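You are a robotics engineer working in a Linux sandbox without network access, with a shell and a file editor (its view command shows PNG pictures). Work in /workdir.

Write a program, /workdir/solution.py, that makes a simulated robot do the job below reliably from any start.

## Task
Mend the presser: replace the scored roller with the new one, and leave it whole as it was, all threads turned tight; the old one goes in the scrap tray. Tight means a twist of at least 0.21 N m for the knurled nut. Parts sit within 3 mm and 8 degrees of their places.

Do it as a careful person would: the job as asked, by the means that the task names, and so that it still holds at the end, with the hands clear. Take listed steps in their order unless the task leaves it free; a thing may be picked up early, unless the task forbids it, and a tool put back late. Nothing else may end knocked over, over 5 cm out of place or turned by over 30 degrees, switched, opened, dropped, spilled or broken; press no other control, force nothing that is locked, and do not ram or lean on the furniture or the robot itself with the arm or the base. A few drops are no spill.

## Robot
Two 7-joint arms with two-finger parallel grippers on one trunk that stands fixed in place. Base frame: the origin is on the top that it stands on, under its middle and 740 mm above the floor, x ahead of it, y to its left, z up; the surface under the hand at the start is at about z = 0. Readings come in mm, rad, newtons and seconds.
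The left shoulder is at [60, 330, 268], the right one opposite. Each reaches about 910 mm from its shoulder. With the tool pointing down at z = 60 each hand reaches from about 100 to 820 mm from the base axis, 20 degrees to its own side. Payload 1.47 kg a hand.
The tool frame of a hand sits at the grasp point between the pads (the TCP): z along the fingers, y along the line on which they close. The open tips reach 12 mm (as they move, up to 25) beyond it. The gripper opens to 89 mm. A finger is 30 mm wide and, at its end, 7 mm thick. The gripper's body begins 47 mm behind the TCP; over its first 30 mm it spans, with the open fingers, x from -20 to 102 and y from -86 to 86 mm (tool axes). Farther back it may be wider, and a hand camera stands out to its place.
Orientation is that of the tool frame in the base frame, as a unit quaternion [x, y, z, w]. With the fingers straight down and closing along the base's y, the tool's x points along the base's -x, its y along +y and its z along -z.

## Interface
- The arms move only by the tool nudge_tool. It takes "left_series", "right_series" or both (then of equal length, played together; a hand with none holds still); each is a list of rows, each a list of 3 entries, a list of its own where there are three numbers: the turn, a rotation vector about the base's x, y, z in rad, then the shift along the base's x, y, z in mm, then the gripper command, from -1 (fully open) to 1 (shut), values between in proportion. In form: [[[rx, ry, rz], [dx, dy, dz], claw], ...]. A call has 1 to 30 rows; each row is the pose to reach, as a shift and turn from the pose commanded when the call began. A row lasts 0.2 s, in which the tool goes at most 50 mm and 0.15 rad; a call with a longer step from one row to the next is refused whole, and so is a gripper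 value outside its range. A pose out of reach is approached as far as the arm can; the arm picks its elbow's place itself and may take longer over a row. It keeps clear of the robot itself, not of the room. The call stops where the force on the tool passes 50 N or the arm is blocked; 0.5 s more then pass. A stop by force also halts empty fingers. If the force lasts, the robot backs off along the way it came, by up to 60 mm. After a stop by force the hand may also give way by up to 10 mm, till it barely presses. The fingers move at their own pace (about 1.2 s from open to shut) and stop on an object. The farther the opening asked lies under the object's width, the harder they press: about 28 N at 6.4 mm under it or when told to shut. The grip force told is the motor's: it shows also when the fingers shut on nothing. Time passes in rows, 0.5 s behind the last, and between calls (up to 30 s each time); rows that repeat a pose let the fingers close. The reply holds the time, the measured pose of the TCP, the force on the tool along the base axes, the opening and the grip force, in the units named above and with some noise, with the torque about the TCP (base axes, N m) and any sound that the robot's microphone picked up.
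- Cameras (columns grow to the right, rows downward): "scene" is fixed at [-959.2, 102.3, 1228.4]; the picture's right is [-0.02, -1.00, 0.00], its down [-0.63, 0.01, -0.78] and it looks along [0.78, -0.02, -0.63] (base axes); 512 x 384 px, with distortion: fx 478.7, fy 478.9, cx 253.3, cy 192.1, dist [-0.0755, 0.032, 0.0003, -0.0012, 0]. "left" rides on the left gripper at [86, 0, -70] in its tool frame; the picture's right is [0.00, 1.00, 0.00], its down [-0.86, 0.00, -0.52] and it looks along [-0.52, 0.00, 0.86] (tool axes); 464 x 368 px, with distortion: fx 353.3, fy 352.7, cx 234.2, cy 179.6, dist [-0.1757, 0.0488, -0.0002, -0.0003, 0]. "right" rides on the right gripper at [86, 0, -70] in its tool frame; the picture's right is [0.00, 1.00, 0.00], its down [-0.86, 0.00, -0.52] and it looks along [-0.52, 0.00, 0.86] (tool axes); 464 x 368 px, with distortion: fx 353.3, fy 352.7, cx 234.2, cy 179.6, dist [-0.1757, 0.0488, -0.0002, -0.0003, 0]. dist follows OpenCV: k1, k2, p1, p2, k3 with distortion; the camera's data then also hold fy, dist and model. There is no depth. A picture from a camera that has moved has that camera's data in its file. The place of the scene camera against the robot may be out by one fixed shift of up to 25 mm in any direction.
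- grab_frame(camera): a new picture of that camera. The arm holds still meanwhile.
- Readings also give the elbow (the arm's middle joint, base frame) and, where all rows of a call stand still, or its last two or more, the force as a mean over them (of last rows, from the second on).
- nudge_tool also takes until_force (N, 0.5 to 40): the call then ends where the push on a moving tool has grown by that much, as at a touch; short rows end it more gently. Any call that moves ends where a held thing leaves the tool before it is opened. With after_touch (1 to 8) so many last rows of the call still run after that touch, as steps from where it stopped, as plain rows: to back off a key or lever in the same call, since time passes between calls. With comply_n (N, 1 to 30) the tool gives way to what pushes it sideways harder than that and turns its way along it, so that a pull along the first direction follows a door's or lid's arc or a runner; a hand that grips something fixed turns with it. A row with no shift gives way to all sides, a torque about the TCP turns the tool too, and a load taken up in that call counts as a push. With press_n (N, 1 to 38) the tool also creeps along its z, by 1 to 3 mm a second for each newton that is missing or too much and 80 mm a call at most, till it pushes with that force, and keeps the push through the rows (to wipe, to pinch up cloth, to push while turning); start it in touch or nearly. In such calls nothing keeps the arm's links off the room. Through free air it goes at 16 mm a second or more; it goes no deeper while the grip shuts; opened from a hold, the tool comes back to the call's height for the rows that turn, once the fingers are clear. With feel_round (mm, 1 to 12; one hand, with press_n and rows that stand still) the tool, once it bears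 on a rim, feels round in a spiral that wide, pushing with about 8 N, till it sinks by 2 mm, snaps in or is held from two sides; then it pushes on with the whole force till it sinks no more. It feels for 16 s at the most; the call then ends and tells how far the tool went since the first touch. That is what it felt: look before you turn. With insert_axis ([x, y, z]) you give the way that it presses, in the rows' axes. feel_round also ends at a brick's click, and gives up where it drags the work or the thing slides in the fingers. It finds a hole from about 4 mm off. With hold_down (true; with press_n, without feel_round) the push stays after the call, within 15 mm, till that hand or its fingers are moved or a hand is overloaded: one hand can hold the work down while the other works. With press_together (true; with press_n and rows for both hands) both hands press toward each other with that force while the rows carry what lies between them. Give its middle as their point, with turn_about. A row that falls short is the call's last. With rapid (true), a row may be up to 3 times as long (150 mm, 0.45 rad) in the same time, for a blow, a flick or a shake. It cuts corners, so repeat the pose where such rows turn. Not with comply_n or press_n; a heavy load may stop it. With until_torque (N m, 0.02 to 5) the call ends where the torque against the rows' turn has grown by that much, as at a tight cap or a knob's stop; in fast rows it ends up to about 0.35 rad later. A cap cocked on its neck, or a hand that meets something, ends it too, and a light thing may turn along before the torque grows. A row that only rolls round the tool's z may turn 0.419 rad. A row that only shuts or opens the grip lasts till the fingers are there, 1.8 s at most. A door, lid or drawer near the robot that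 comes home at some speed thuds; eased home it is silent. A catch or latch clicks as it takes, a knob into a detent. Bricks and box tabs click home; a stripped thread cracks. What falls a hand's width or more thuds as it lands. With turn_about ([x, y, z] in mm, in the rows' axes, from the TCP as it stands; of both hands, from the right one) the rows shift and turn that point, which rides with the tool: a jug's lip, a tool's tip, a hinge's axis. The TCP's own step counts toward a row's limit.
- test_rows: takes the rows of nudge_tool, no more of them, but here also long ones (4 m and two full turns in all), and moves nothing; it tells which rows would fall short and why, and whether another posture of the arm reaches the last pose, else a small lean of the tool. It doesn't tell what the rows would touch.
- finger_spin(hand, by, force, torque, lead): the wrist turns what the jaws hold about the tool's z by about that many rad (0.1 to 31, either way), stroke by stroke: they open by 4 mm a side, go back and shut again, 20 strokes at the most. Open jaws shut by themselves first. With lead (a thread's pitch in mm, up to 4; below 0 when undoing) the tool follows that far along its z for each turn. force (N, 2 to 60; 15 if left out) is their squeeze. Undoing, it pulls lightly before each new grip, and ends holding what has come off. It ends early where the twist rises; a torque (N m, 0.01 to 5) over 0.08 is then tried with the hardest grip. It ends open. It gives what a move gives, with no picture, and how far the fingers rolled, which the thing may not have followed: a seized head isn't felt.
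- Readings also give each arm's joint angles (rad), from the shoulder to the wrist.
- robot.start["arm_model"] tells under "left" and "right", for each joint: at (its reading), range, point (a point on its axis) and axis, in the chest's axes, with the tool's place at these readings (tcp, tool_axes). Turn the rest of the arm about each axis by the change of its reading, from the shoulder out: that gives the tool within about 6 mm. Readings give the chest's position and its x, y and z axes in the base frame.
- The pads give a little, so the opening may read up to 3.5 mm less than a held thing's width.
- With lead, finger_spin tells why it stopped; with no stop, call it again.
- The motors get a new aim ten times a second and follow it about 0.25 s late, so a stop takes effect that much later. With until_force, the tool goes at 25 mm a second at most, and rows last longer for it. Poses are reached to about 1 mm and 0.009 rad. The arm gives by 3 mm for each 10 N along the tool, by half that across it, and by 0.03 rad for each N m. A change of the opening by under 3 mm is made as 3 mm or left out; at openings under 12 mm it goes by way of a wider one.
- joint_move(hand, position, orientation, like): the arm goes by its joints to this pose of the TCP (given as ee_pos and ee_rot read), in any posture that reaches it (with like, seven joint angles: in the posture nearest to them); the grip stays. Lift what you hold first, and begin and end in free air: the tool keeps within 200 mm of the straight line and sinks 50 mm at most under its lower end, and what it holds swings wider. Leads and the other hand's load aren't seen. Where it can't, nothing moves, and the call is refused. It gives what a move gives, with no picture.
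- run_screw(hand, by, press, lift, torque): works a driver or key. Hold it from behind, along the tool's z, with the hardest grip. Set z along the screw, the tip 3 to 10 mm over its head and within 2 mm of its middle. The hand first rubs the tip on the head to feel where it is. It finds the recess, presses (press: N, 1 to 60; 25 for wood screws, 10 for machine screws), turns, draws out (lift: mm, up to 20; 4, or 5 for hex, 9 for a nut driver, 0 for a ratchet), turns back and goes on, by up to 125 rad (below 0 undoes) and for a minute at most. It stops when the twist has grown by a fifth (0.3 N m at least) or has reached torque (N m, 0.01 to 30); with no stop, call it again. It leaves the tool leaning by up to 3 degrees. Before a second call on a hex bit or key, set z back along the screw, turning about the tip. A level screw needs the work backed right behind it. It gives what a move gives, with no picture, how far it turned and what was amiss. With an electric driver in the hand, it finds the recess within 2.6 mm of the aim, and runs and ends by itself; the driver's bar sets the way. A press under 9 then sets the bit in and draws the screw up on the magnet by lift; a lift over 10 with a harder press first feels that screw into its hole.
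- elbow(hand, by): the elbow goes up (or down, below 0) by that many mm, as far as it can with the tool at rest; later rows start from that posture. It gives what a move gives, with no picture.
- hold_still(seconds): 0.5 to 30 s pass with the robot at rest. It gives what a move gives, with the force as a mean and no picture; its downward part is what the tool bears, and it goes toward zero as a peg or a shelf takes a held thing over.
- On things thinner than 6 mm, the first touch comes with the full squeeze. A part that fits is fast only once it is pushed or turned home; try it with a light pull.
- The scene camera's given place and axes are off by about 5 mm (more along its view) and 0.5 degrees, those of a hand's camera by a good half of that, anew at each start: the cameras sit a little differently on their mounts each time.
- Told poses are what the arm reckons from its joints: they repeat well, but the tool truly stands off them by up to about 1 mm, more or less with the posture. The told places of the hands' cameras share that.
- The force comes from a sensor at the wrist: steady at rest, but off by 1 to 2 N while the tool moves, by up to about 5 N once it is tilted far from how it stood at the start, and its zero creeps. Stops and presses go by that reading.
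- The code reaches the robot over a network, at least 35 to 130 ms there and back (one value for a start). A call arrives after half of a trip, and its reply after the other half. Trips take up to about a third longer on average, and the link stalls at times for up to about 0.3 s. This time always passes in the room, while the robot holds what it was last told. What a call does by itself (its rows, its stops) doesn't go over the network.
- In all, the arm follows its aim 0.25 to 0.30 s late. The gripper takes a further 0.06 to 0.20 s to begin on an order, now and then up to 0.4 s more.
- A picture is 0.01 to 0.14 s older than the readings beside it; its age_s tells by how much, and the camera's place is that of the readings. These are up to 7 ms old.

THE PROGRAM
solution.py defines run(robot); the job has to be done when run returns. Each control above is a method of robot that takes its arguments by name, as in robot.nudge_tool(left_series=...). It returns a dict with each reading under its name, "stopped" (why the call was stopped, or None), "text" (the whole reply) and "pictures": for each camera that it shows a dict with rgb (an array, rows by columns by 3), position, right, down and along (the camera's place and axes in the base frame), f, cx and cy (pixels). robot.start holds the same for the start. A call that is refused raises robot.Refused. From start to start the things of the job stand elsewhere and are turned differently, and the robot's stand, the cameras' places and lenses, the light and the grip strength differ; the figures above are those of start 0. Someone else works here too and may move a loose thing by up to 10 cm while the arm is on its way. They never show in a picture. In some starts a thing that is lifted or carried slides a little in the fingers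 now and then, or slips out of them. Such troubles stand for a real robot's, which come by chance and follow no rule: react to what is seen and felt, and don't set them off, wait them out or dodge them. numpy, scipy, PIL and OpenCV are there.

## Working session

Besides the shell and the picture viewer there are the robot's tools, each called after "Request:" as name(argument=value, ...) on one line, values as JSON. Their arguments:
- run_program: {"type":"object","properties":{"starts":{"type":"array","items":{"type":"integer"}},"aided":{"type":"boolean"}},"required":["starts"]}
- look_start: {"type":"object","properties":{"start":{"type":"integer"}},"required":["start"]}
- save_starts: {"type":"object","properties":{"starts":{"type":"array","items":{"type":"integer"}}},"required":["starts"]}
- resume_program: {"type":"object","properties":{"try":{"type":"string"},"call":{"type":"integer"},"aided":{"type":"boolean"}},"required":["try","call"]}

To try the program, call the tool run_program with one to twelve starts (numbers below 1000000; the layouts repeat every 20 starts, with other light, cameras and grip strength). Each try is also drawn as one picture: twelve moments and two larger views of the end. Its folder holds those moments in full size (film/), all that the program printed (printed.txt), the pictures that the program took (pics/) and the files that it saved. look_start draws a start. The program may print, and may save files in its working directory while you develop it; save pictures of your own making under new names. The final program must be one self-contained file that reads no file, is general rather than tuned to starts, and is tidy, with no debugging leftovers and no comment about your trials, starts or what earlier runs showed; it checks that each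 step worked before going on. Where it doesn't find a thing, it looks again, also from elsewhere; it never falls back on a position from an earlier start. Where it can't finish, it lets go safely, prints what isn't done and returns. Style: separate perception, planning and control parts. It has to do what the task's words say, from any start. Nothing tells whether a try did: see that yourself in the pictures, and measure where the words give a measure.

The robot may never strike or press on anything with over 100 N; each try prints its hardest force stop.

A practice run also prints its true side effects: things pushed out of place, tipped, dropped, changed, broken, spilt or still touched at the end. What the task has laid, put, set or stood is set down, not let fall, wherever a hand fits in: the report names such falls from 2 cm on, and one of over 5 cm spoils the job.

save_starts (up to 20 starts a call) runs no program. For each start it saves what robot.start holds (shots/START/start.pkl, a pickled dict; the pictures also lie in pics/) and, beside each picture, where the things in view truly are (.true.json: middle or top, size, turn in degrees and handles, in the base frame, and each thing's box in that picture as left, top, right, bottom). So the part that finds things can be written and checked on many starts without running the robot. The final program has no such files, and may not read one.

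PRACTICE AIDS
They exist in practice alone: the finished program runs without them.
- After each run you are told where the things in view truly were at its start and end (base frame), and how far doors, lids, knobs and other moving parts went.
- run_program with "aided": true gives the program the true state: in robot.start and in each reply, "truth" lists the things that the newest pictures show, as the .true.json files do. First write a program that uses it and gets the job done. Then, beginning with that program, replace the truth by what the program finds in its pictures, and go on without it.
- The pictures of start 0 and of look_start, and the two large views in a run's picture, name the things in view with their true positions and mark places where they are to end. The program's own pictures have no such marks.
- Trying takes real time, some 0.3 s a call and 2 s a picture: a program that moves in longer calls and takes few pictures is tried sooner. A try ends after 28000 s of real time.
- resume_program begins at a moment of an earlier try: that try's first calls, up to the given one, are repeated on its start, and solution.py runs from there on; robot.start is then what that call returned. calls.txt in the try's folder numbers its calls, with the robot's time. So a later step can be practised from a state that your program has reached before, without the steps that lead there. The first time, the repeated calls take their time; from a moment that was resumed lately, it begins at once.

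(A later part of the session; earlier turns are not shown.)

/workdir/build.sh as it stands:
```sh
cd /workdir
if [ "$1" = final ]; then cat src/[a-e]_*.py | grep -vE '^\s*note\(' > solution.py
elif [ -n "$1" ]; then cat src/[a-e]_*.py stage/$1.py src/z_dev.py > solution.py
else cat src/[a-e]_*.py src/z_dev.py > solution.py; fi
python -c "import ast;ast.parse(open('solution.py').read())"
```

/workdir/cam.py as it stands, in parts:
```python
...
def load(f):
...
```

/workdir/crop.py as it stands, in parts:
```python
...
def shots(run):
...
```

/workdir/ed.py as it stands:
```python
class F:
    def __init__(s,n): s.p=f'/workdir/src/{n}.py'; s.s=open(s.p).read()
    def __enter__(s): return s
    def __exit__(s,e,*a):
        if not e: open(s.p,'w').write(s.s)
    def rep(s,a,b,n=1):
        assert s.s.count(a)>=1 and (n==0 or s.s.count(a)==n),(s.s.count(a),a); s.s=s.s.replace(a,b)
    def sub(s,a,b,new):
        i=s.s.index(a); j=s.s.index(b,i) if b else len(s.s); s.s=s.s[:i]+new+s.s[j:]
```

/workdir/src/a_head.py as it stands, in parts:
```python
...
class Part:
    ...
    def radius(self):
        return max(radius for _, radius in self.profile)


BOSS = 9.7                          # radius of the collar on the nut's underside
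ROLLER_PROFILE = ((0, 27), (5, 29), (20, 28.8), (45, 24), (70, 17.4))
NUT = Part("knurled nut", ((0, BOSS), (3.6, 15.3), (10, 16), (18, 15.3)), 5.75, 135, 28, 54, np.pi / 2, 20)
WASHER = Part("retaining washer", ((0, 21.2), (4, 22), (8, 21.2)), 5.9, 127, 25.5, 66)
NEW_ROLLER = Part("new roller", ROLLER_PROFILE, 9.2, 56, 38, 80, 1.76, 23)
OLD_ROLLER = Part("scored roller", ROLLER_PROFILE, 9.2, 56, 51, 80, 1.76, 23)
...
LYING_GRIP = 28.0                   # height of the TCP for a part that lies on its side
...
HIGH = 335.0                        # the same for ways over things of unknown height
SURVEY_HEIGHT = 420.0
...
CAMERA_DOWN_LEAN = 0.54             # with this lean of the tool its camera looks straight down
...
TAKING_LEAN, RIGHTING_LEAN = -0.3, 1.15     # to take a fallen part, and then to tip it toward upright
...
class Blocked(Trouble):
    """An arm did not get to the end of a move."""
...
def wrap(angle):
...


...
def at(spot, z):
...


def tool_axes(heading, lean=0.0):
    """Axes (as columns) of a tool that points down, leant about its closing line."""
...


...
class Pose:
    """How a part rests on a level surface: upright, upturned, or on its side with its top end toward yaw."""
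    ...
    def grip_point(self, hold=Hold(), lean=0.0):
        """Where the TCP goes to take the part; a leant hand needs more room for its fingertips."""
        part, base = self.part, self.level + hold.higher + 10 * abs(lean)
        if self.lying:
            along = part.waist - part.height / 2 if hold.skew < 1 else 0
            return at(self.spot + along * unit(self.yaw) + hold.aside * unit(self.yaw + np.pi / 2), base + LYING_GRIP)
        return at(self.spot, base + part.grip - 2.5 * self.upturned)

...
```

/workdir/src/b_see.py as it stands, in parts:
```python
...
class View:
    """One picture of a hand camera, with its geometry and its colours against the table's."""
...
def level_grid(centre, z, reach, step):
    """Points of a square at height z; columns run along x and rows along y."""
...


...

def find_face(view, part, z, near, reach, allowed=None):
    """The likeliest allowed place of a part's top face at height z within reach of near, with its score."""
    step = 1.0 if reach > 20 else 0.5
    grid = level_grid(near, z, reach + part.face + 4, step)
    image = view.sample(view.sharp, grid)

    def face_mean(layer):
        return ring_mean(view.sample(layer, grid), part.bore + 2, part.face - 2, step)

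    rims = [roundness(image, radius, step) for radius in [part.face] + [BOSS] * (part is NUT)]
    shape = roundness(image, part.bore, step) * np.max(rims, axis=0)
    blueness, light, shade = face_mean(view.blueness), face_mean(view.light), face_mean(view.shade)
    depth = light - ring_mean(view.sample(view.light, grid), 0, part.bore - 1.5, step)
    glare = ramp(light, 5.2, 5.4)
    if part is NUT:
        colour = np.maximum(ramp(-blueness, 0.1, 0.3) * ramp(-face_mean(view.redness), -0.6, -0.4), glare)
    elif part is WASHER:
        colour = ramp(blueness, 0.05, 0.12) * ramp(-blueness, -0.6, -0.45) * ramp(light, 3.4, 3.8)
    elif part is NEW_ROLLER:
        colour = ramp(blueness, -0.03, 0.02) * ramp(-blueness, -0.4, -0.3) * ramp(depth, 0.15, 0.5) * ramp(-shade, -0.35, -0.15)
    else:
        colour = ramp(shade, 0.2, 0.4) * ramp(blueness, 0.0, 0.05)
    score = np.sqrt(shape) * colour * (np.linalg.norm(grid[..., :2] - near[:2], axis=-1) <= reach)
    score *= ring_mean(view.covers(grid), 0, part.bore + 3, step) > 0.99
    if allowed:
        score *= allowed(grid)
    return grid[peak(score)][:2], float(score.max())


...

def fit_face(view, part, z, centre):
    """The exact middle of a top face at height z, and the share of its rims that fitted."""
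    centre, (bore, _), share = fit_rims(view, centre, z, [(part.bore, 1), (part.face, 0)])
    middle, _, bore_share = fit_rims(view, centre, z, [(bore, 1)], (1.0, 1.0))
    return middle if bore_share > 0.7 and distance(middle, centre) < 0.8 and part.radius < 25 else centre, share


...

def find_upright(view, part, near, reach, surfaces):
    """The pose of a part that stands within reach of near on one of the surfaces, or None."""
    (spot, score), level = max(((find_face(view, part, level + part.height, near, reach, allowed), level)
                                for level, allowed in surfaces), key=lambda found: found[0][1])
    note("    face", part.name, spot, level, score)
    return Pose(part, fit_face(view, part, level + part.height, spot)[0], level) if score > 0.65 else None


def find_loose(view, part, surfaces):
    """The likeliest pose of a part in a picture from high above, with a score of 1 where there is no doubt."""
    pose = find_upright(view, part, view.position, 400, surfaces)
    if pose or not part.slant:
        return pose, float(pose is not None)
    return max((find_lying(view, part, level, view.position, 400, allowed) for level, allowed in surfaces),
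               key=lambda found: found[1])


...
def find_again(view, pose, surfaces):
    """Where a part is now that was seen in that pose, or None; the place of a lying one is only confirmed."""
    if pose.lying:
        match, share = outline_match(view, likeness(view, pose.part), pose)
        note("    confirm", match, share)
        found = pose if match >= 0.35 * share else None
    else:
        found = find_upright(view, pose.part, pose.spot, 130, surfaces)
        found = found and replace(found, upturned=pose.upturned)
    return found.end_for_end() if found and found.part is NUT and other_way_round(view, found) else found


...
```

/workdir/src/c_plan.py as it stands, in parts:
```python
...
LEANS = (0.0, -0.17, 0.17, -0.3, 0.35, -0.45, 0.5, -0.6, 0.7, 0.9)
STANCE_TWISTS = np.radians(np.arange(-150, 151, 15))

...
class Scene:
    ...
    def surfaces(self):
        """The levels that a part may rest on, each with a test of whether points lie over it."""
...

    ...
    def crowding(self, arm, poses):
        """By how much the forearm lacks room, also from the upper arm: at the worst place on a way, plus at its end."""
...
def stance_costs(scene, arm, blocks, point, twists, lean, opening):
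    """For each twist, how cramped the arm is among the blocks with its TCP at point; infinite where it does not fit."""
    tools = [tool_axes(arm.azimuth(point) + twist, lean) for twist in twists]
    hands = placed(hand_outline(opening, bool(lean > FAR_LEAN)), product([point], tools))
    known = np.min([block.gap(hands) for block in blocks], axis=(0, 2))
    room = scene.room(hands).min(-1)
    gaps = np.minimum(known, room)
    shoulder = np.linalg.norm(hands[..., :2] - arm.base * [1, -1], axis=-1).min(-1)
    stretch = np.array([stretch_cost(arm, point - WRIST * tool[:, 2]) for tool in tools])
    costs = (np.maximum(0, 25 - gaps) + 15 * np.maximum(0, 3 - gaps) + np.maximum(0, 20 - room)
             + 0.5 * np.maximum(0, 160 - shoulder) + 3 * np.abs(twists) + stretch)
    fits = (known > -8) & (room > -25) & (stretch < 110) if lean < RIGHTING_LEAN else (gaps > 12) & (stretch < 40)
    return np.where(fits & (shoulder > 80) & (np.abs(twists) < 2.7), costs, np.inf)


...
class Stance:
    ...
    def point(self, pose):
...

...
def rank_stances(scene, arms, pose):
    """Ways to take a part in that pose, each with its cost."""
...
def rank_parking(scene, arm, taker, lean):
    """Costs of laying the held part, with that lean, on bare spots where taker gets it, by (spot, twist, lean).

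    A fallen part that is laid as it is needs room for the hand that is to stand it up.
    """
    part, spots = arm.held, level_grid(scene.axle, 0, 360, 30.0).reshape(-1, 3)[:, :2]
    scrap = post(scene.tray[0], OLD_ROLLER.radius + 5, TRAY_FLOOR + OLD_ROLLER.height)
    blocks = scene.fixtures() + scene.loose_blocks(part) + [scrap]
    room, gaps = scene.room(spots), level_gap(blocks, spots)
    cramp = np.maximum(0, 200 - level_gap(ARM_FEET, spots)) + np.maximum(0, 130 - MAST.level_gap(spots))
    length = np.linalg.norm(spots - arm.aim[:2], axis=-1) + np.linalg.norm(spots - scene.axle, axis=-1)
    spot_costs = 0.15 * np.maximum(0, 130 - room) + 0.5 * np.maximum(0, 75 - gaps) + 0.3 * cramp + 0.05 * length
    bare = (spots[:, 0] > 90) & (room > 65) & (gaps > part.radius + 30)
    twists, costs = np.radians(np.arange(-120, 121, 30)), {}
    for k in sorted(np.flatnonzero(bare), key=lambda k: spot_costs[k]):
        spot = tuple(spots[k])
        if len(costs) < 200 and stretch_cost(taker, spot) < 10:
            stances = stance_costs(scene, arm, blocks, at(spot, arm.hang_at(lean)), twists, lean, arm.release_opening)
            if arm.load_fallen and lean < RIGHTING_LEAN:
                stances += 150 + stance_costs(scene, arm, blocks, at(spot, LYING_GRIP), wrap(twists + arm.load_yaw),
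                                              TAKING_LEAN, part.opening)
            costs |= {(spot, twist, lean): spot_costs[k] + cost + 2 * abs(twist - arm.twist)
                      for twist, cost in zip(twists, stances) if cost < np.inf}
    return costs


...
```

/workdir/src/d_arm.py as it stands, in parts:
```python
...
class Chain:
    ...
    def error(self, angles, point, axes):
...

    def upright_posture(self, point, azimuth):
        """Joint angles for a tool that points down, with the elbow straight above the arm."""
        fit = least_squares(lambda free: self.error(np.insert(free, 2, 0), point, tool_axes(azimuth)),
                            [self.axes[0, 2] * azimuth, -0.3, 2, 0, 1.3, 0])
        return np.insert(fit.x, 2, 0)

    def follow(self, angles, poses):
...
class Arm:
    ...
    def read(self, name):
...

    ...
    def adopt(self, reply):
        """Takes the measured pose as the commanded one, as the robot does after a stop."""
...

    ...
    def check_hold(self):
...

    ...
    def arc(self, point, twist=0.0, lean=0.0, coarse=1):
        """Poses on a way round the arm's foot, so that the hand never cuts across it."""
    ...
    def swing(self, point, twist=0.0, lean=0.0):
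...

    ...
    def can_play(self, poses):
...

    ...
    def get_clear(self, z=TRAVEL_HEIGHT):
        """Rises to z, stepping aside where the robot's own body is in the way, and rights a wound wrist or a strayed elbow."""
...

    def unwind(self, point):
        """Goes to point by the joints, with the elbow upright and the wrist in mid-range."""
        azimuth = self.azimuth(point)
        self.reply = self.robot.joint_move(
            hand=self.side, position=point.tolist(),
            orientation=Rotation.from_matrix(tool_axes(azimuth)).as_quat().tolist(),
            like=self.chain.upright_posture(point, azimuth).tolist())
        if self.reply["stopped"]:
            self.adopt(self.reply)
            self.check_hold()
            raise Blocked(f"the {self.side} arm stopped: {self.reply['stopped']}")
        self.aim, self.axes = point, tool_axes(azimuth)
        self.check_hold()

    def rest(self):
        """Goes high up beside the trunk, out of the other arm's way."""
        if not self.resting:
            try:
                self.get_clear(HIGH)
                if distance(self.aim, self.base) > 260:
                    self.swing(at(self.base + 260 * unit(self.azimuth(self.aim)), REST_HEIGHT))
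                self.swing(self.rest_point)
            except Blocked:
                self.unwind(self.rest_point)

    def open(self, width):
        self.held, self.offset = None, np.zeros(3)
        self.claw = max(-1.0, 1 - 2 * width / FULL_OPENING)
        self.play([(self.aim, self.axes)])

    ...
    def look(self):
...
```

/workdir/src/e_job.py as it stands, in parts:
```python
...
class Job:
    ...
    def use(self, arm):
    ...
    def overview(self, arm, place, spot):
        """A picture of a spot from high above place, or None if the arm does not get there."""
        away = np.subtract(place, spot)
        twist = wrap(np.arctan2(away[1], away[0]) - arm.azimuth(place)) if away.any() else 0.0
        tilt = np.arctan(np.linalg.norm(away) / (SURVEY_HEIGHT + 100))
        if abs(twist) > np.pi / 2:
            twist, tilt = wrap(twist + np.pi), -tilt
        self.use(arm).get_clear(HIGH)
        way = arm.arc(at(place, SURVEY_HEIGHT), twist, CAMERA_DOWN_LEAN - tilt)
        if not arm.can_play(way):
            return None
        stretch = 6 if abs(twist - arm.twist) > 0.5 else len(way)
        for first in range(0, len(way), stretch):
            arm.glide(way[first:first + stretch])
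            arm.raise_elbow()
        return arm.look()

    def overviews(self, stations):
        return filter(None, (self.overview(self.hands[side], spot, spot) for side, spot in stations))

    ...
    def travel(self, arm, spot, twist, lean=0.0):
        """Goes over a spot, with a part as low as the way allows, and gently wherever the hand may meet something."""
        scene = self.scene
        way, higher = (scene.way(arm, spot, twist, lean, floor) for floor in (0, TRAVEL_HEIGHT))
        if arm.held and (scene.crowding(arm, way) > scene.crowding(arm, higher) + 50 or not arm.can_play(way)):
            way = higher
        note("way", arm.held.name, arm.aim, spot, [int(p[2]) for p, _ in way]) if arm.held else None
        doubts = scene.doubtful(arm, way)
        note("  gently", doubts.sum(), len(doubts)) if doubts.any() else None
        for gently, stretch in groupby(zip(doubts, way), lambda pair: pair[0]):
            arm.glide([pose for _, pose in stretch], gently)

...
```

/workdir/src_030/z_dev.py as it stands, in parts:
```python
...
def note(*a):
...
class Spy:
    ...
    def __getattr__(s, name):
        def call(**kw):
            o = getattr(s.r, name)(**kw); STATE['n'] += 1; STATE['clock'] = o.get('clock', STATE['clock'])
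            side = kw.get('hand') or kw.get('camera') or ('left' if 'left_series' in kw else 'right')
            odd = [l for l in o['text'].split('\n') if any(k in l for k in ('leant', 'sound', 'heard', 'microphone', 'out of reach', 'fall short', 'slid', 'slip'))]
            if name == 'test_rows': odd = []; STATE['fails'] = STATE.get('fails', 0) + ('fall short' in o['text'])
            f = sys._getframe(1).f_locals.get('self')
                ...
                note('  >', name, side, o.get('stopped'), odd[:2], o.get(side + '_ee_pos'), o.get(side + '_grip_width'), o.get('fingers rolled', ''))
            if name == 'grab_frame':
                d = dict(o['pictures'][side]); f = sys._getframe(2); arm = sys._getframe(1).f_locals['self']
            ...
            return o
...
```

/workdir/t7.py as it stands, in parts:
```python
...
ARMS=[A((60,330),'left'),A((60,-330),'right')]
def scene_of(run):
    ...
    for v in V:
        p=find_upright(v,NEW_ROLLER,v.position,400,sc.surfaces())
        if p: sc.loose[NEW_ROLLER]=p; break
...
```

Request:
run_program(starts=[61,72,73,79,74,63], aided=true)

```text
start 61: the program ran to its end; ended at 2900 s after 1941 calls; force stops 0; side effects: none; picture: runs/036_start61/film.png
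truly, at the start (base frame, mm): roller middle [116.0, -169.0, 35.0], turned -19.0 degrees; retaining washer middle [188.0, 10.0, 131.0], turned -135.0 degrees; knurled nut middle [188.0, 10.0, 144.0], turned -135.0 degrees; scored roller middle [188.0, 10.0, 91.0], turned -135.0 degrees; scrap top [309.0, 215.0, 4.0], turned -119.0 degrees; leaflet middle [521.0, 99.0, 133.0], turned -136.0 degrees; scrap tray middle [309.0, 215.0, 20.0], turned -119.0 degrees
truly, at the end (base frame, mm): 
Trouble: the knurled nut slipped from the hand.
Trouble: the new roller slipped from the hand.
Trouble: the new roller could not be taken from straight above.
Trouble: the new roller could not be taken from straight above.
Trouble: the new roller slipped from the hand.
Trouble: the right arm stopped: stopped in row 4 (right hand): the arm was blocked (forearm on something outside); the commanded pose is now the measured one.
Trouble: the new roller could not be taken from straight above.
Trouble: the new roller could not be taken from straight above.
round 5 FAILED

start 72: the program ran to its end; ended at 584 s after 423 calls; force stops 0; side effects: none; picture: runs/036_start72/film.png
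truly, at the start (base frame, mm): roller middle [177.0, -65.0, 35.0], turned 35.0 degrees; retaining washer middle [176.0, 190.0, 131.0], turned -90.0 degrees; knurled nut middle [176.0, 190.0, 144.0], turned -90.0 degrees; scored roller middle [176.0, 190.0, 91.0], turned -90.0 degrees; leaflet middle [486.0, 501.0, 133.0], turned -89.0 degrees; scrap tray middle [256.0, 486.0, 20.0], turned -65.0 degrees
truly, at the end (base frame, mm): roller middle [121.0, 228.0, 26.0], turned 143.0 degrees; retaining washer middle [387.0, 70.0, 4.0], turned -87.0 degrees; knurled nut middle [239.0, 35.0, 9.0], turned -94.0 degrees; scored roller middle [256.0, 486.0, 39.0], turned 19.0 degrees; scrap top [256.0, 486.0, 4.0], turned -65.0 degrees; scrap tray middle [256.0, 486.0, 20.0], turned -65.0 degrees
Trouble: no hand gets to where the new roller is needed.
Trouble: no hand gets to where the new roller is needed.
Trouble: no hand gets to where the new roller is needed.
Trouble: no hand gets to where the new roller is needed.
Trouble: no hand gets to where the new roller is needed.
Trouble: no hand gets to where the new roller is needed.
round 3 FAILED

start 73: the program ran to its end; ended at 1917 s after 1223 calls; force stops 0; side effects: br roller on the floor; picture: runs/036_start73/film.png
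truly, at the start (base frame, mm): roller middle [151.0, 34.0, 35.0], turned -78.0 degrees; retaining washer middle [330.0, 151.0, 131.0], turned -135.0 degrees; knurled nut middle [330.0, 151.0, 144.0], turned -135.0 degrees; scored roller middle [330.0, 151.0, 91.0], turned -135.0 degrees; scrap top [433.0, 312.0, 4.0], turned -102.0 degrees; scrap tray middle [433.0, 312.0, 20.0], turned -102.0 degrees
truly, at the end (base frame, mm): retaining washer middle [240.0, -89.0, 4.0], turned -169.0 degrees; knurled nut middle [256.0, -16.0, 9.0], turned 144.0 degrees; scored roller middle [433.0, 312.0, 39.0], turned -105.0 degrees; scrap top [433.0, 314.0, 4.0], turned -102.0 degrees; spindle grease tin middle [193.0, -504.0, 33.0], turned -121.0 degrees
Trouble: the right hand met something on its way.
Trouble: the new roller was not found.
Trouble: the new roller was not found.
Trouble: the new roller was not found.
Trouble: the new roller was not found.
Trouble: the new roller was not found.
Trouble: the new roller was not found.
round 5 FAILED

start 79: the program ran to its end; ended at 861 s after 529 calls; force stops 0; side effects: none; picture: runs/036_start79/film.png
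truly, at the start (base frame, mm): roller middle [179.0, -3.0, 35.0], turned -157.0 degrees; retaining washer middle [176.0, 140.0, 131.0], turned -90.0 degrees; knurled nut middle [176.0, 140.0, 144.0], turned -90.0 degrees; scored roller middle [176.0, 140.0, 91.0], turned -90.0 degrees; scrap top [259.0, 400.0, 4.0], turned -104.0 degrees; leaflet middle [488.0, 409.0, 133.0], turned -91.0 degrees; scrap tray middle [259.0, 400.0, 20.0], turned -104.0 degrees
truly, at the end (base frame, mm): roller middle [121.0, 256.0, 25.0], turned 126.0 degrees; retaining washer middle [236.0, -102.0, 4.0], turned -121.0 degrees; knurled nut middle [297.0, -10.0, 9.0], turned -131.0 degrees; scored roller middle [255.0, 401.0, 39.0], turned -2.0 degrees; scrap top [259.0, 401.0, 4.0], turned -105.0 degrees; scrap tray middle [259.0, 401.0, 20.0], turned -105.0 degrees; leaflet middle [488.0, 409.0, 133.0], turned -91.0 degrees
Trouble: no hand gets to where the new roller is needed.
Trouble: no hand gets to where the new roller is needed.
Trouble: no hand gets to where the new roller is needed.
Trouble: no hand gets to where the new roller is needed.
Trouble: no hand gets to where the new roller is needed.
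Trouble: no hand gets to where the new roller is needed.
round 4 FAILED

start 74: the program ran to its end; ended at 3001 s after 2321 calls; force stops 0; side effects: none; picture: runs/036_start74/film.png
truly, at the start (base frame, mm): roller middle [172.0, -142.0, 35.0], turned 137.0 degrees; retaining washer middle [188.0, 10.0, 131.0], turned -135.0 degrees; knurled nut middle [188.0, 10.0, 144.0], turned -135.0 degrees; scored roller middle [188.0, 10.0, 91.0], turned -135.0 degrees; scrap top [390.0, 130.0, 4.0], turned -149.0 degrees; scrap tray middle [390.0, 130.0, 20.0], turned -149.0 degrees; leaflet middle [640.0, 78.0, 133.0], turned -140.0 degrees
truly, at the end (base frame, mm): roller middle [67.0, 70.0, 35.0], turned -79.0 degrees; retaining washer middle [397.0, -169.0, 4.0], turned 170.0 degrees; knurled nut middle [218.0, 130.0, 9.0], turned -52.0 degrees; scored roller middle [388.0, 129.0, 39.0], turned 8.0 degrees; scrap top [390.0, 130.0, 4.0], turned -149.0 degrees
Trouble: the new roller could not be picked up.
Trouble: the new roller could not be picked up.
Trouble: the new roller could not be picked up.
Trouble: the new roller could not be picked up.
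Trouble: the new roller could not be picked up.
Trouble: the right arm stopped: stopped in row 6 (right hand): the arm was blocked (forearm on something outside); the commanded pose is now the measured one.
round 5 FAILED

start 63: the program ran to its end; ended at 2859 s after 1597 calls; force stops 0; side effects: br roller on the floor; pressed on roller bench with the arm or base; picture: runs/036_start63/film.png
truly, at the start (base frame, mm): roller middle [39.0, -100.0, 35.0], turned 76.0 degrees; retaining washer middle [188.0, 10.0, 131.0], turned -135.0 degrees; knurled nut middle [188.0, 10.0, 144.0], turned -135.0 degrees; scored roller middle [188.0, 10.0, 91.0], turned -135.0 degrees; scrap top [249.0, 219.0, 4.0], turned -143.0 degrees; leaflet middle [589.0, 151.0, 133.0], turned -155.0 degrees; scrap tray middle [249.0, 219.0, 20.0], turned -143.0 degrees
truly, at the end (base frame, mm): roller middle [-664.0, 781.0, -714.0], turned 142.0 degrees; retaining washer middle [399.0, -169.0, 4.0], turned 171.0 degrees; knurled nut middle [278.0, 70.0, 9.0], turned -159.0 degrees; scored roller middle [247.0, 218.0, 39.0], turned 153.0 degrees; scrap top [249.0, 219.0, 4.0], turned -143.0 degrees
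Trouble: the new roller slipped from the hand.
Trouble: the new roller slipped from the hand.
Trouble: the right arm stopped: stopped in row 6 (right hand): the arm was blocked (forearm on something outside); the commanded pose is now the measured one.
Trouble: the right arm stopped: stopped in row 6 (right hand): the arm was blocked (forearm on something outside); the commanded pose is now the measured one.
Trouble: the left arm stopped: out of reach.
Trouble: the new roller could not be picked up.
Trouble: the left arm stopped: out of reach.
Trouble: the new roller was not found.
round 5 FAILED
```

```bash
cd /workdir && for s in 61 74 63; do sh tl.sh 036_start$s 200 | grep -B3 -A1 "forearm" | cut -c1-150; echo; done; cat lg.sh
```

```text
1389 2140s search NR 0.95 [[377 -263] 0.00 -3.13]
1419 2147s stance NR right 2.70 -0.17 25 -45 126 [377 -263] 16
1420 2152s   gently 8 28
1423 2161s   > right row 4 (right hand): blocked [the right forearm leant on something, up to 18 N] [352 -323 307] 84 
1424 2163s   > right None [the right forearm leant on something, up to 14 N] [340 -336 325] 84 
1425 2165s   > elbow right None [right: row 1] [340 -335 325] 84 

1597 2257s see NR None
1605 2267s search NR 0.64 [[50 80] 0.00 2.22]
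1609 2272s closer NR 0.63 [[48 79] 0.00 2.40]
1617 2282s   > right row 10 (right hand): the arm was blocked [the right forearm leant on something, up to 14 N] [261 -244 451] 88 
1618 2285s   > right None [the right forearm leant on something, up to 8 N] [232 -173 449] 88 
1619 2287s   > elbow right None [right: row 1] [231 -173 449] 88 
--
2305 2970s search NR 0.36 [[409 -158] 0.00 -2.91]
2309 2977s search NR 0.36 [[405 -165] 0.00 -3.04]
2313 2982s search NR 0.41 [[398 -163] 0.00 -1.91]
2315 2988s   > right row 6 (right hand): blocked [the right forearm leant on something, up to 36 N] [340 -187 420] 88 
2317 2992s   > elbow right None [right: row 1] [332 -246 419] 88 

668 1104s search NR 0.33 [[101 305] 0.00 -1.76]
672 1110s search NR 0.32 [[396 -177] 0.00 1.95]
676 1116s search NR 0.40 [[408 -180] 0.00 2.47]
678 1121s   > right row 6 (right hand): blocked [the right forearm leant on something, up to 18 N] [338 -173 419] 80 
679 1124s   > right row 5 (right hand): blocked [the right forearm leant on something, up to 57 N] [335 -171 418] 80 
680 1125s   > elbow right None [right: row 1] [335 -171 418] 80 
--
804 1341s search NR 0.35 [[98 303] 0.00 0.59]
808 1347s search NR 0.31 [[404 -163] 0.00 -3.06]
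812 1353s search NR 0.39 [[393 -178] 0.00 0.93]
814 1358s   > right row 6 (right hand): blocked [the right forearm leant on something, up to 175 N] [340 -206 419] 80 
816 1362s   > elbow right None [right: row 1] [328 -263 420] 80 

# lg.sh RUN_START [from call]
grep -vE "twists|cal |   top |topmost|   dark|    face|undone|snug|see .* \[\[-?[01]\... -?[01]\...\] 0.00 None|torque grew" runs/$1/log.txt | awk -v n=${2:-0} '$1>=n' | sed -e 's/; the commanded pose is now the measured one//; s/nudge_tool //; s/retaining //; s/knurled //' | cut -c1-${3:-190}
```

```bash
cd /workdir && cat t15.py | head -20; python - <<'EOF'
import pickle,numpy as np
for run,ns in (('036_start63',range(795,830)),('036_start74',range(2300,2330)),('036_start74',range(1600,1630)),('036_start61',range(1380,1440))):
    try: S=pickle.load(open(f'/workdir/runs/{run}/shots.pkl','rb'))
    except Exception as e: print(run,e); continue
    for d in S:
        if d['n'] in ns: print(run,d['n'],d['side'],d['fn'],np.round(d['pos']),np.round(d['q'],2))
EOF
grep -E "^81[3-6] " runs/036_start63/log.txt | cut -c1-260; sed -n 812,817p runs/036_start63/calls.txt | cut -c1-200
```

```text
exec(open('t13.py').read().rsplit("if __name__",1)[0])
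run=sys.argv[1]; S=pickle.load(open(f'runs/{run}/shots.pkl','rb')); C={s:Chain(start,s) for s in('left','right')}
for d in S:
    q=np.array(d['q']); P=C[d['side']].forward(q)[0]
    print(d['n'],d['side'],d['fn'],np.round(d['pos']),np.round(q,2),'elbow',np.round(P[3]))
036_start63 798 left overview [250. 150. 420.] [ 0.65 -1.15  0.04  2.48  0.08  1.27 -0.09]
036_start63 804 right overview [330.  21. 420.] [ 1.68 -0.63 -0.54  2.16 -0.49  1.03  0.37]
036_start63 808 right overview [ 190. -109.  420.] [ 1.59 -1.21 -0.19  2.46 -0.41  1.38  0.42]
036_start63 812 right overview [ 320. -289.  420.] [ 1.13 -1.28 -0.3   2.42 -0.67  1.57  0.7 ]
036_start63 821 right topmost [188.  10. 235.] [ 0.93 -0.38  0.26  2.38  0.1   1.12  0.27]
036_start63 829 left overview [296. 643. 420.] [-0.44 -0.74 -0.32  2.28 -0.36  1.05  0.28]
036_start74 2305 right overview [330.  20. 420.] [ 1.62 -0.61 -0.5   2.16 -0.45  1.02  0.34]
036_start74 2309 right overview [ 190. -109.  421.] [ 1.55 -1.2  -0.18  2.46 -0.38  1.37  0.39]
036_start74 2313 right overview [ 320. -290.  421.] [ 1.08 -1.27 -0.29  2.42 -0.64  1.54  0.66]
036_start74 1605 right overview [126.  73. 420.] [ 2.1  -0.21 -0.38  1.73 -0.46  1.69  1.77]
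036_start74 1609 right overview [126.  74. 420.] [ 2.09 -0.21 -0.38  1.73 -0.46  1.69  1.77]
036_start74 1629 left close_in [ 42.  72. 234.] [ 1.01 -0.89  0.49  2.65  0.39  1.34  2.06]
036_start61 1384 right topmost [188.  10. 235.] [ 1.22 -0.36 -0.01  2.38 -0.    1.12  0.35]
036_start61 1389 right overview [ 346. -263.  420.] [ 0.77 -1.09 -0.24  2.43 -0.42  1.28  0.39]
036_start61 1433 right topmost [188.  10. 236.] [ 0.49 -0.46  0.63  2.37  0.29  1.17  0.09]
814 1358s   > nudge_tool right stopped in row 6 (right hand): the arm was blocked (forearm on something outside); the commanded pose is now the measured one [the right forearm leant on something, up to 175 N] [340.00 -206.70 419.00] 80.40 
816 1362s   > elbow right None [right hand out of reach, approached as far as the arm can: row 1] [328.20 -263.70 420.00] 80.40 
816 1362s TROUBLE the right arm stopped: stopped in row 6 (right hand): the arm was blocked (forearm on something outside); the commanded pose is now the measured one
812 1352.8 s grab_frame
813 1355.4 s test_rows
814 1357.9 s nudge_tool
815 1360.7 s nudge_tool
816 1362.1 s elbow
817 1364.6 s hold_still
```

```bash
cd /workdir && sh tl.sh 036_start61 900 1400 | grep -E "stance|park|now roller|TROUBLE|grasp|round" | cut -d' ' -f1,3- | head -48; echo; sh tl.sh 036_start74 200 | awk '/round 5/{p=1} p' | grep -v -E "gently|wound|elbow" | cut -d' ' -f1,3- | head -14; echo; sh tl.sh 036_start73 200 | grep -B5 -A3 "met some" | cut -d' ' -f1,3-
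```

```text
912 park NR [308 -260] 0.00 -0.30 169 0.00
926 stance NR right 0.05 -0.30 30 -53 44 [319 -257] 16
944 park NR [308 -260] 0.00 -0.30 169 0.00
958 stance NR right 0.05 -0.30 30 -47 36 [320 -254] 16
976 park NR [308 -260] 0.00 -0.30 169 0.00
990 stance NR right 0.51 -0.30 55 -27 36 [323 -255] 16
1006   grasp NR 60
1008 park NR [308 -260] 0.00 -0.30 170 0.00
1022 stance NR right -0.49 -0.17 25 -34 28 [327 -261] 16
1038   grasp NR 58
1040 park NR [308 -260] 0.00 -0.17 170 0.00
1047 TROUBLE the NR could not be taken from straight above
1060 stance NR right 0.17 -0.45 30 7.86 29 [316 -255] 16
1076   grasp NR 58
1078 park NR [308 -260] 0.00 -0.45 169 0.00
1092 stance NR right 0.08 -0.45 30 15 41 [319 -253] 16
1115 stance NR right -0.46 -0.30 55 -22 49 [316 -249] 16
1131   grasp NR 60
1133 park NR [338 -260] 0.00 -0.30 168 0.00
1149 stance NR right 0.27 -0.30 0.00 -83 28 [353 -249] 16
1167 park NR [338 -260] 0.00 -0.30 167 0.00
1182 stance NR right -0.03 -0.30 30 -54 28 [350 -257] 16
1200 park NR [338 -260] 0.00 -0.30 166 0.00
1215 stance NR right -0.04 -0.30 30 -23 27 [352 -259] 16
1234 park NR [338 -260] 0.00 -0.30 167 6.98
1249 stance NR right -0.19 -0.17 25 -36 26 [350 -254] 16
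1265   grasp NR 58
1267 park NR [338 -260] 0.00 -0.17 167 0.00
1281 stance NR right 0.70 -0.30 55 -27 22 [350 -252] 16
1297   grasp NR 61
1299 park NR [338 -260] 0.00 -0.30 167 0.00
1308 TROUBLE the NR could not be taken from straight above
1321 stance NR right 0.22 -0.17 55 18 30 [357 -263] 16
1337   grasp NR 60
1339 park NR [338 -260] 0.00 -0.17 167 0.00
1353 stance NR right -0.27 -0.17 0.00 12 30 [357 -263] 16
1372 park NR [338 -260] 0.00 -0.17 167 9.34
1374 TROUBLE the NR slipped from the hand

921 STEP round 5
924     now roller [67 70 35] tilt 180
929 search NR 0.61 [[44 75] 0.00 2.81]
934 closer NR 0.63 [[50 80] 0.00 2.21]
938 stance NR right -0.93 -0.17 80 89 0.00 [50 80] 16
943 see NR None
951 search NR 0.62 [[50 79] 0.00 2.25]
955 closer NR 0.63 [[48 79] 0.00 2.38]
956 stance NR right -0.44 -0.17 100 117 0.00 [48 79] 16
961 see NR None
969 search NR 0.62 [[48 79] 0.00 2.45]
973 closer NR 0.62 [[48 79] 0.00 2.41]
975 stance NR right -0.76 -0.17 60 159 0.00 [48 79] 16
980 see NR None

396 search NR 0.32 [[230 -92] 0.00 0.59]
400 search NR 0.83 [[472 -262] 0.00 0.43]
404 closer NR 0.90 [[471 -260] 0.00 0.41]
405 stance NR right 1.79 -0.17 80 93 0.00 [471 -260] 16
406   gently 18 18
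407 TROUBLE the right hand met something on its way
409   gently 4 18
414 stance NR right 1.81 -0.45 60 101 0.00 [471 -260] 16
415   gently 5 20
```

```bash
cd /workdir && cat > /tmp/p8.py <<'EOF'
from ed import F
with F('a_head') as f:
    f.rep('''        return max(radius for _, radius in self.profile)
''', '''        return max(radius for _, radius in self.profile)

    def rim(self, upturned):
        """Radius of the widest flat face that shows from above."""
        return max(self.face, self.profile[0][1] * upturned)
''')
    f.rep("return at(self.spot, base + part.grip - 2.5 * self.upturned)", "return at(self.spot, base + (max(part.grip - 2.5, part.height - 12) if self.upturned else part.grip))")
with F('b_see') as f:
    f.rep("def find_face(view, part, z, near, reach, allowed=None):", "def find_face(view, part, z, near, reach, allowed=None, upturned=False):")
    f.rep('''    step = 1.0 if reach > 20 else 0.5
    grid = level_grid(near, z, reach + part.face + 4, step)''', '''    step, rim = 1.0 if reach > 20 else 0.5, part.rim(upturned)
    grid = level_grid(near, z, reach + rim + 4, step)''')
    f.rep("part.bore + 2, part.face - 2, step)", "part.bore + 2, rim - 2, step)")
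    f.rep("for radius in [part.face] + [BOSS]", "for radius in [rim] + [BOSS]")
    f.rep("def fit_face(view, part, z, centre):", "def fit_face(view, part, z, centre, upturned=False):")
    f.rep("[(part.bore, 1), (part.face, 0)])\n    middle", "[(part.bore, 1), (part.rim(upturned), 0)])\n    middle")
    f.sub("def find_upright(", "    if pose or not part.slant:", '''def find_standing(view, part, near, reach, surfaces, upturned=False):
    """The pose of a part that stands within reach of near on one of the surfaces, or None."""
    (spot, score), level = max(((find_face(view, part, level + part.height, near, reach, allowed, upturned), level)
                                for level, allowed in surfaces), key=lambda found: found[0][1])
    note("    face", part.name, spot, level, score, upturned)
    if score <= 0.65:
        return None
    return Pose(part, fit_face(view, part, level + part.height, spot, upturned)[0], level, upturned=upturned)


def find_loose(view, part, surfaces):
    """The likeliest pose of a part in a picture from high above, with a score of 1 where there is no doubt."""
    pose = find_standing(view, part, view.position, 400, surfaces)
    if not pose and part.rim(True) > part.face:
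        pose = find_standing(view, part, view.position, 400, surfaces, upturned=True)
''')
    f.rep('''        found = find_upright(view, pose.part, pose.spot, 130, surfaces)
        found = found and replace(found, upturned=pose.upturned)
''', '''        found = find_standing(view, pose.part, pose.spot, 130, surfaces, pose.upturned)
''')
with F('c_plan') as f:
    f.rep("np.arange(-150, 151, 15)", "np.arange(-165, 166, 15)")
    f.rep("(np.abs(twists) < 2.7)", "(np.abs(twists) < 3.0)")
    f.rep('''                stances += 150 + stance_costs(scene, arm, blocks, at(spot, LYING_GRIP), wrap(twists + arm.load_yaw),
                                              TAKING_LEAN, part.opening)
''', '''                taking, righting = (stance_costs(scene, arm, blocks, at(spot, 40), wrap(twists + arm.load_yaw), next_lean, part.opening)
                                    for next_lean in (TAKING_LEAN, RIGHTING_LEAN))
                stances += 150 + taking + np.minimum(righting, 100)
''')
with F('d_arm') as f:
    f.rep('''    def upright_posture(self, point, azimuth):
        """Joint angles for a tool that points down, with the elbow straight above the arm."""
        fit = least_squares(lambda free: self.error(np.insert(free, 2, 0), point, tool_axes(azimuth)),
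                            [self.axes[0, 2] * azimuth, -0.3, 2, 0, 1.3, 0])
        return np.insert(fit.x, 2, 0)
''', '''    def upright_posture(self, point, azimuth, twist, lean):
        """Joint angles for a pose of the tool, with the elbow straight above the arm."""
        angles = [self.axes[0, 2] * azimuth, -0.3, 2, 0, 1.3, 0]
        for share in (0, 0.5, 1):
            axes = tool_axes(azimuth + share * twist, share * lean)
            angles = least_squares(lambda free: self.error(np.insert(free, 2, 0), point, axes), angles).x
        return np.insert(angles, 2, 0)
''')
    f.sub('    def unwind(', '    def open(', '''    def unwind(self, point, twist=0.0, lean=0.0):
        """Goes to a pose high up by the joints, with the elbow upright."""
        azimuth = self.azimuth(point)
        axes = tool_axes(azimuth + twist, lean)
        self.reply = self.robot.joint_move(
            hand=self.side, position=point.tolist(), orientation=Rotation.from_matrix(axes).as_quat().tolist(),
            like=self.chain.upright_posture(point, azimuth, twist, lean).tolist())
        if self.reply["stopped"]:
            self.adopt(self.reply)
            self.check_hold()
            raise Blocked(f"the {self.side} arm stopped: {self.reply['stopped']}")
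        self.aim, self.axes = point, axes
        self.check_hold()

    def soar(self, point, twist=0.0, lean=0.0):
        """Goes to a pose high up: by the joints, which keeps the elbow in, or else by a swing."""
        self.get_clear(SOARING_HEIGHT)
        try:
            self.unwind(point, twist, lean)
        except self.robot.Refused:
            note("  refused", self.side, self.aim, point, twist, lean)
            self.swing(point, twist, lean)

    def rest(self):
        """Goes high up beside the trunk, out of the other arm's way."""
        if not self.resting:
            self.soar(self.rest_point)

''')
    f.rep("self.get_clear(SOARING_HEIGHT)", "self.get_clear(HIGH)")
with F('e_job') as f:
    f.sub('''        self.use(arm).get_clear(HIGH)
        way = arm.arc(at(place''', '    def overviews(', '''        pose = at(place, SURVEY_HEIGHT), twist, CAMERA_DOWN_LEAN - tilt
        self.use(arm).get_clear(HIGH)
        if not arm.can_play(arm.arc(*pose)):
            return None
        arm.soar(*pose)
        return arm.look()

''')
    f.rep('''        way, higher = (scene.way''', '''        if not arm.held and scene.crowding(arm, scene.way(arm, spot, twist, lean)) > 30:
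            note("  crowded", arm.side, spot, twist, lean)
            with suppress(self.robot.Refused):
                arm.get_clear(HIGH)
                arm.unwind(at(spot, SURVEY_HEIGHT), twist, lean)
        way, higher = (scene.way''')
import re
for n in ('t7.py',):
    s=open(n).read().replace('find_upright','find_standing'); open(n,'w').write(s)
s=open('src/z_dev.py').read()
s=s.replace("            if name == 'grab_frame':","""            for sd in ('left', 'right'):
                e = o.get(sd + '_elbow')
                if e and (e[0] - e[1]) / 1.414 > 430 and name != 'test_rows' and STATE.get('e') != [round(x) for x in e]: STATE['e'] = [round(x) for x in e]; note('  ELBOW NEAR', sd, name, e)
            if name == 'joint_move' and np.abs(np.subtract(o[side + '_joint angles'], kw['like'])).max() > 0.3: note('  posture', side, kw['position'], kw['like'], o[side + '_joint angles'])
            if name == 'grab_frame':""")
open('src/z_dev.py','w').write(s)
EOF
PYTHONPATH=. python /tmp/p8.py && cat > /tmp/a.py <<'EOF'
exec(open('t7.py').read().split("if __name__")[0])
sc=scene_of('036_start74'); S=pickle.load(open('runs/036_start74/shots.pkl','rb'))
for d in S:
    if 925<d['n']<985:
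        d['rgb']=cv2.imdecode(d['rgb'],1); v=View(d,d['mount'],d['tint']); print(d['n'],d['fn'],[np.round(np.r_[find_face(v,NEW_ROLLER,70,v.position,400,sc.surfaces()[0][1],u)],2) for u in (False,True)])
out=[]
for run in ['033_start%d'%k for k in (63,7,49,59,75,77)]+['036_start72']:
    sc=scene_of(run); S=pickle.load(open(f'runs/{run}/shots.pkl','rb'))
    for d in [d for d in S if d['fn']=='overview'][:8]:
        d['rgb']=cv2.imdecode(d['rgb'],1); v=View(d,d['mount'],d['tint']); out.append([max(find_face(v,P,l+70,v.position,400,a,True)[1] for l,a in sc.surfaces()) for P in (NEW_ROLLER,OLD_ROLLER)])
print(np.sort(out,0)[-5:].round(2).T)
for run,spot in (('036_start72',(121,228)),('036_start79',(121,256))):
    sc=scene_of(run); sc.axle_bare=True
    import subprocess; yaw=float(subprocess.getoutput(f"grep -E 'search|closer' runs/{run}/log.txt | tail -1").split()[-1][:-1])
    c=rank_stances(sc,ARMS,Pose(NEW_ROLLER,np.array(spot,float),0,yaw)); print(run,yaw,len(c),[(s.arm.side[0],round(s.twist,1).item(),s.lean,s.hold.cost,int(v)) for s,v in sorted(c.items(),key=lambda x:x[1])[:8]])
EOF
python /tmp/a.py
```

```text
929 overview [array([69.9 , 68.66,  0.4 ]), array([65.9 , 70.66,  1.05])]
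934 overview [array([67.12, 65.98,  0.35]), array([66.12, 70.98,  1.03])]
943 close_in [array([67.72, 70.87,  0.33]), array([66.72, 69.87,  1.  ])]
951 overview [array([71.58, 71.02,  0.37]), array([66.58, 71.02,  1.01])]
955 overview [array([70.28, 69.12,  0.36]), array([67.28, 71.12,  1.01])]
961 close_in [array([66.9 , 71.07,  0.33]), array([66.9 , 70.07,  1.02])]
969 overview [array([67.58, 67.02,  0.36]), array([66.58, 71.02,  1.02])]
973 overview [array([70.58, 71.02,  0.36]), array([66.58, 71.02,  1.02])]
980 close_in [array([67.35, 70.56,  0.33]), array([67.35, 70.56,  1.02])]
[[0.54 0.56 0.56 0.61 0.93]
 [0.4  0.41 0.41 0.41 0.48]]
036_start72 -2.18 18 [('r', -2.1, -0.3, 60, 273), ('l', -2.7, 0.7, 60, 277), ('l', -2.7, 0.9, 60, 280), ('r', -2.1, -0.17, 60, 281), ('r', -2.1, -0.17, 80, 290), ('r', -2.4, -0.17, 100, 291), ('r', -2.1, -0.3, 80, 298), ('l', -2.7, 0.9, 80, 302)]
036_start79 0.82 5 [('l', 2.9, 0.9, 100, 238), ('r', -2.2, -0.3, 80, 324), ('l', -3.0, 0.9, 80, 354), ('l', 0.5, -0.45, 100, 373), ('l', -2.7, 0.9, 100, 384)]
```

```bash
cd /workdir && cat > /tmp/p9.py <<'EOF'
from ed import F
with F('b_see') as f:
    f.sub("def find_standing(", "    if pose or not part.slant:", '''def find_standing(view, part, near, reach, surfaces):
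    """The pose of a part that stands within reach of near on one of the surfaces, or None."""
    for upturned in [False] + [True] * (part.rim(True) > part.face):
        (spot, score), level = max(((find_face(view, part, level + part.height, near, reach, allowed, upturned), level)
                                    for level, allowed in surfaces), key=lambda found: found[0][1])
        note("    face", part.name, spot, level, score, upturned)
        if score > 0.65 + 0.1 * upturned:
            return Pose(part, fit_face(view, part, level + part.height, spot, upturned)[0], level, upturned=upturned)
    return None


def find_loose(view, part, surfaces):
    """The likeliest pose of a part in a picture from high above, with a score of 1 where there is no doubt."""
    pose = find_standing(view, part, view.position, 400, surfaces)
''')
    f.rep('''        found = find_standing(view, pose.part, pose.spot, 130, surfaces, pose.upturned)
''', '''        found = find_standing(view, pose.part, pose.spot, 130, surfaces)
        if found and pose.part is NUT:
            found.upturned = pose.upturned
''')
EOF
PYTHONPATH=. python /tmp/p9.py && sh build.sh slip
```

```text
(no output)
```

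Request:
run_program(starts=[61,72,73,79,74,63], aided=true)

```text
start 61: the program ran to its end; ended at 2279 s after 1566 calls; force stops 0; side effects: none; picture: runs/037_start61/film.png
truly, at the start (base frame, mm): roller middle [116.0, -169.0, 35.0], turned -19.0 degrees; retaining washer middle [188.0, 10.0, 131.0], turned -135.0 degrees; knurled nut middle [188.0, 10.0, 144.0], turned -135.0 degrees; scored roller middle [188.0, 10.0, 91.0], turned -135.0 degrees; scrap top [309.0, 215.0, 4.0], turned -119.0 degrees; leaflet middle [521.0, 99.0, 133.0], turned -136.0 degrees; scrap tray middle [309.0, 215.0, 20.0], turned -119.0 degrees
truly, at the end (base frame, mm): roller middle [274.0, -404.0, 35.0], turned -39.0 degrees; retaining washer middle [369.0, -230.0, 4.0], turned -166.0 degrees; knurled nut middle [128.0, 100.0, 9.0], turned -71.0 degrees; scored roller middle [307.0, 215.0, 39.0], turned -80.0 degrees; scrap top [309.0, 215.0, 4.0], turned -119.0 degrees
Trouble: the new roller could not be taken from straight above.
Trouble: the new roller could not be taken from straight above.
Trouble: the new roller could not be taken from straight above.
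Trouble: the new roller slipped from the hand.
Trouble: the new roller could not be taken from straight above.
Trouble: the new roller slipped from the hand.
round 1 FAILED

start 72: the program ran to its end; ended at 1222 s after 729 calls; force stops 0; side effects: none; picture: runs/037_start72/film.png
truly, at the start (base frame, mm): roller middle [177.0, -65.0, 35.0], turned 35.0 degrees; retaining washer middle [176.0, 190.0, 131.0], turned -90.0 degrees; knurled nut middle [176.0, 190.0, 144.0], turned -90.0 degrees; scored roller middle [176.0, 190.0, 91.0], turned -90.0 degrees; leaflet middle [486.0, 501.0, 133.0], turned -89.0 degrees; scrap tray middle [256.0, 486.0, 20.0], turned -65.0 degrees
truly, at the end (base frame, mm): roller middle [387.0, 70.0, 35.0], turned -135.0 degrees; retaining washer middle [267.0, 40.0, 4.0], turned -104.0 degrees; knurled nut middle [177.0, 69.0, 9.0], turned -169.0 degrees; scored roller middle [256.0, 488.0, 39.0], turned 4.0 degrees; scrap top [255.0, 490.0, 4.0], turned -66.0 degrees; scrap tray middle [255.0, 490.0, 20.0], turned -66.0 degrees
all rounds done

start 73: the program ran to its end; ended at 1321 s after 702 calls; force stops 0; side effects: none; picture: runs/037_start73/film.png
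truly, at the start (base frame, mm): roller middle [151.0, 34.0, 35.0], turned -78.0 degrees; retaining washer middle [330.0, 151.0, 131.0], turned -135.0 degrees; knurled nut middle [330.0, 151.0, 144.0], turned -135.0 degrees; scored roller middle [330.0, 151.0, 91.0], turned -135.0 degrees; scrap top [433.0, 312.0, 4.0], turned -102.0 degrees; scrap tray middle [433.0, 312.0, 20.0], turned -102.0 degrees
truly, at the end (base frame, mm): roller middle [-182.0, -145.0, 26.0], turned 51.0 degrees; retaining washer middle [330.0, -89.0, 4.0], turned -159.0 degrees; knurled nut middle [240.0, -29.0, 9.0], turned 141.0 degrees; scored roller middle [433.0, 311.0, 39.0], turned -105.0 degrees; scrap top [433.0, 312.0, 4.0], turned -102.0 degrees; spindle grease tin middle [193.0, -504.0, 33.0], turned -121.0 degrees
Trouble: the new roller was not found.
Trouble: the new roller was not found.
Trouble: the new roller was not found.
Trouble: the new roller was not found.
Trouble: the new roller was not found.
Trouble: the new roller was not found.
round 3 FAILED

start 79: the program ran to its end; ended at 959 s after 677 calls; force stops 0; side effects: none; picture: runs/037_start79/film.png
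truly, at the start (base frame, mm): roller middle [179.0, -3.0, 35.0], turned -157.0 degrees; retaining washer middle [176.0, 140.0, 131.0], turned -90.0 degrees; knurled nut middle [176.0, 140.0, 144.0], turned -90.0 degrees; scored roller middle [176.0, 140.0, 91.0], turned -90.0 degrees; scrap top [259.0, 400.0, 4.0], turned -104.0 degrees; leaflet middle [488.0, 409.0, 133.0], turned -91.0 degrees; scrap tray middle [259.0, 400.0, 20.0], turned -104.0 degrees
truly, at the end (base frame, mm): roller middle [126.0, 247.0, 26.0], turned 149.0 degrees; retaining washer middle [236.0, -100.0, 4.0], turned -119.0 degrees; knurled nut middle [239.0, -5.0, 9.0], turned -150.0 degrees; scored roller middle [253.0, 399.0, 39.0], turned -8.0 degrees; scrap top [259.0, 400.0, 4.0], turned -104.0 degrees; scrap tray middle [259.0, 400.0, 20.0], turned -104.0 degrees; leaflet middle [488.0, 409.0, 133.0], turned -91.0 degrees
Trouble: no hand gets to where the new roller is needed.
Trouble: no hand gets to where the new roller is needed.
Trouble: no hand gets to where the new roller is needed.
Trouble: no hand gets to where the new roller is needed.
Trouble: no hand gets to where the new roller is needed.
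Trouble: no hand gets to where the new roller is needed.
round 3 FAILED

start 74: the program ran to its end; ended at 2191 s after 1558 calls; force stops 0; side effects: none; picture: runs/037_start74/film.png
truly, at the start (base frame, mm): roller middle [172.0, -142.0, 35.0], turned 137.0 degrees; retaining washer middle [188.0, 10.0, 131.0], turned -135.0 degrees; knurled nut middle [188.0, 10.0, 144.0], turned -135.0 degrees; scored roller middle [188.0, 10.0, 91.0], turned -135.0 degrees; scrap top [390.0, 130.0, 4.0], turned -149.0 degrees; scrap tray middle [390.0, 130.0, 20.0], turned -149.0 degrees; leaflet middle [640.0, 78.0, 133.0], turned -140.0 degrees
truly, at the end (base frame, mm): roller middle [216.0, 82.0, 35.0], turned 121.0 degrees; retaining washer middle [396.0, -167.0, 4.0], turned 174.0 degrees; knurled nut middle [219.0, 130.0, 9.0], turned -50.0 degrees; scored roller middle [388.0, 129.0, 39.0], turned 2.0 degrees; scrap top [390.0, 130.0, 4.0], turned -149.0 degrees
Trouble: the new roller could not be taken from straight above.
Trouble: the new roller slipped from the hand.
Trouble: the new roller slipped from the hand.
Trouble: no place was found for the new roller.
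Trouble: the new roller could not be taken from straight above.
Trouble: the new roller slipped from the hand.
round 2 FAILED

start 63: the program ran to its end; ended at 1403 s after 898 calls; force stops 0; side effects: none; picture: runs/037_start63/film.png
truly, at the start (base frame, mm): roller middle [39.0, -100.0, 35.0], turned 76.0 degrees; retaining washer middle [188.0, 10.0, 131.0], turned -135.0 degrees; knurled nut middle [188.0, 10.0, 144.0], turned -135.0 degrees; scored roller middle [188.0, 10.0, 91.0], turned -135.0 degrees; scrap top [249.0, 219.0, 4.0], turned -143.0 degrees; leaflet middle [589.0, 151.0, 133.0], turned -155.0 degrees; scrap tray middle [249.0, 219.0, 20.0], turned -143.0 degrees
truly, at the end (base frame, mm): roller middle [191.0, 28.0, 163.0], turned 135.0 degrees; retaining washer middle [398.0, -170.0, 4.0], turned 168.0 degrees; knurled nut middle [278.0, 70.0, 9.0], turned -150.0 degrees; scored roller middle [247.0, 221.0, 39.0], turned 142.0 degrees; scrap top [249.0, 219.0, 4.0], turned -143.0 degrees
Trouble: the new roller slipped from the hand.
Trouble: it found no way there; nothing moved.
Trouble: it found no way there; nothing moved.
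Trouble: the right hand met something on its way.
Trouble: the hand met something above the scored roller.
Trouble: the hand met something above the scored roller.
Trouble: the hand met something above the scored roller.
Trouble: the hand met something above the scored roller.
Trouble: the hand met something above the scored roller.
Trouble: the hand met something above the scored roller.
round 4 FAILED
```

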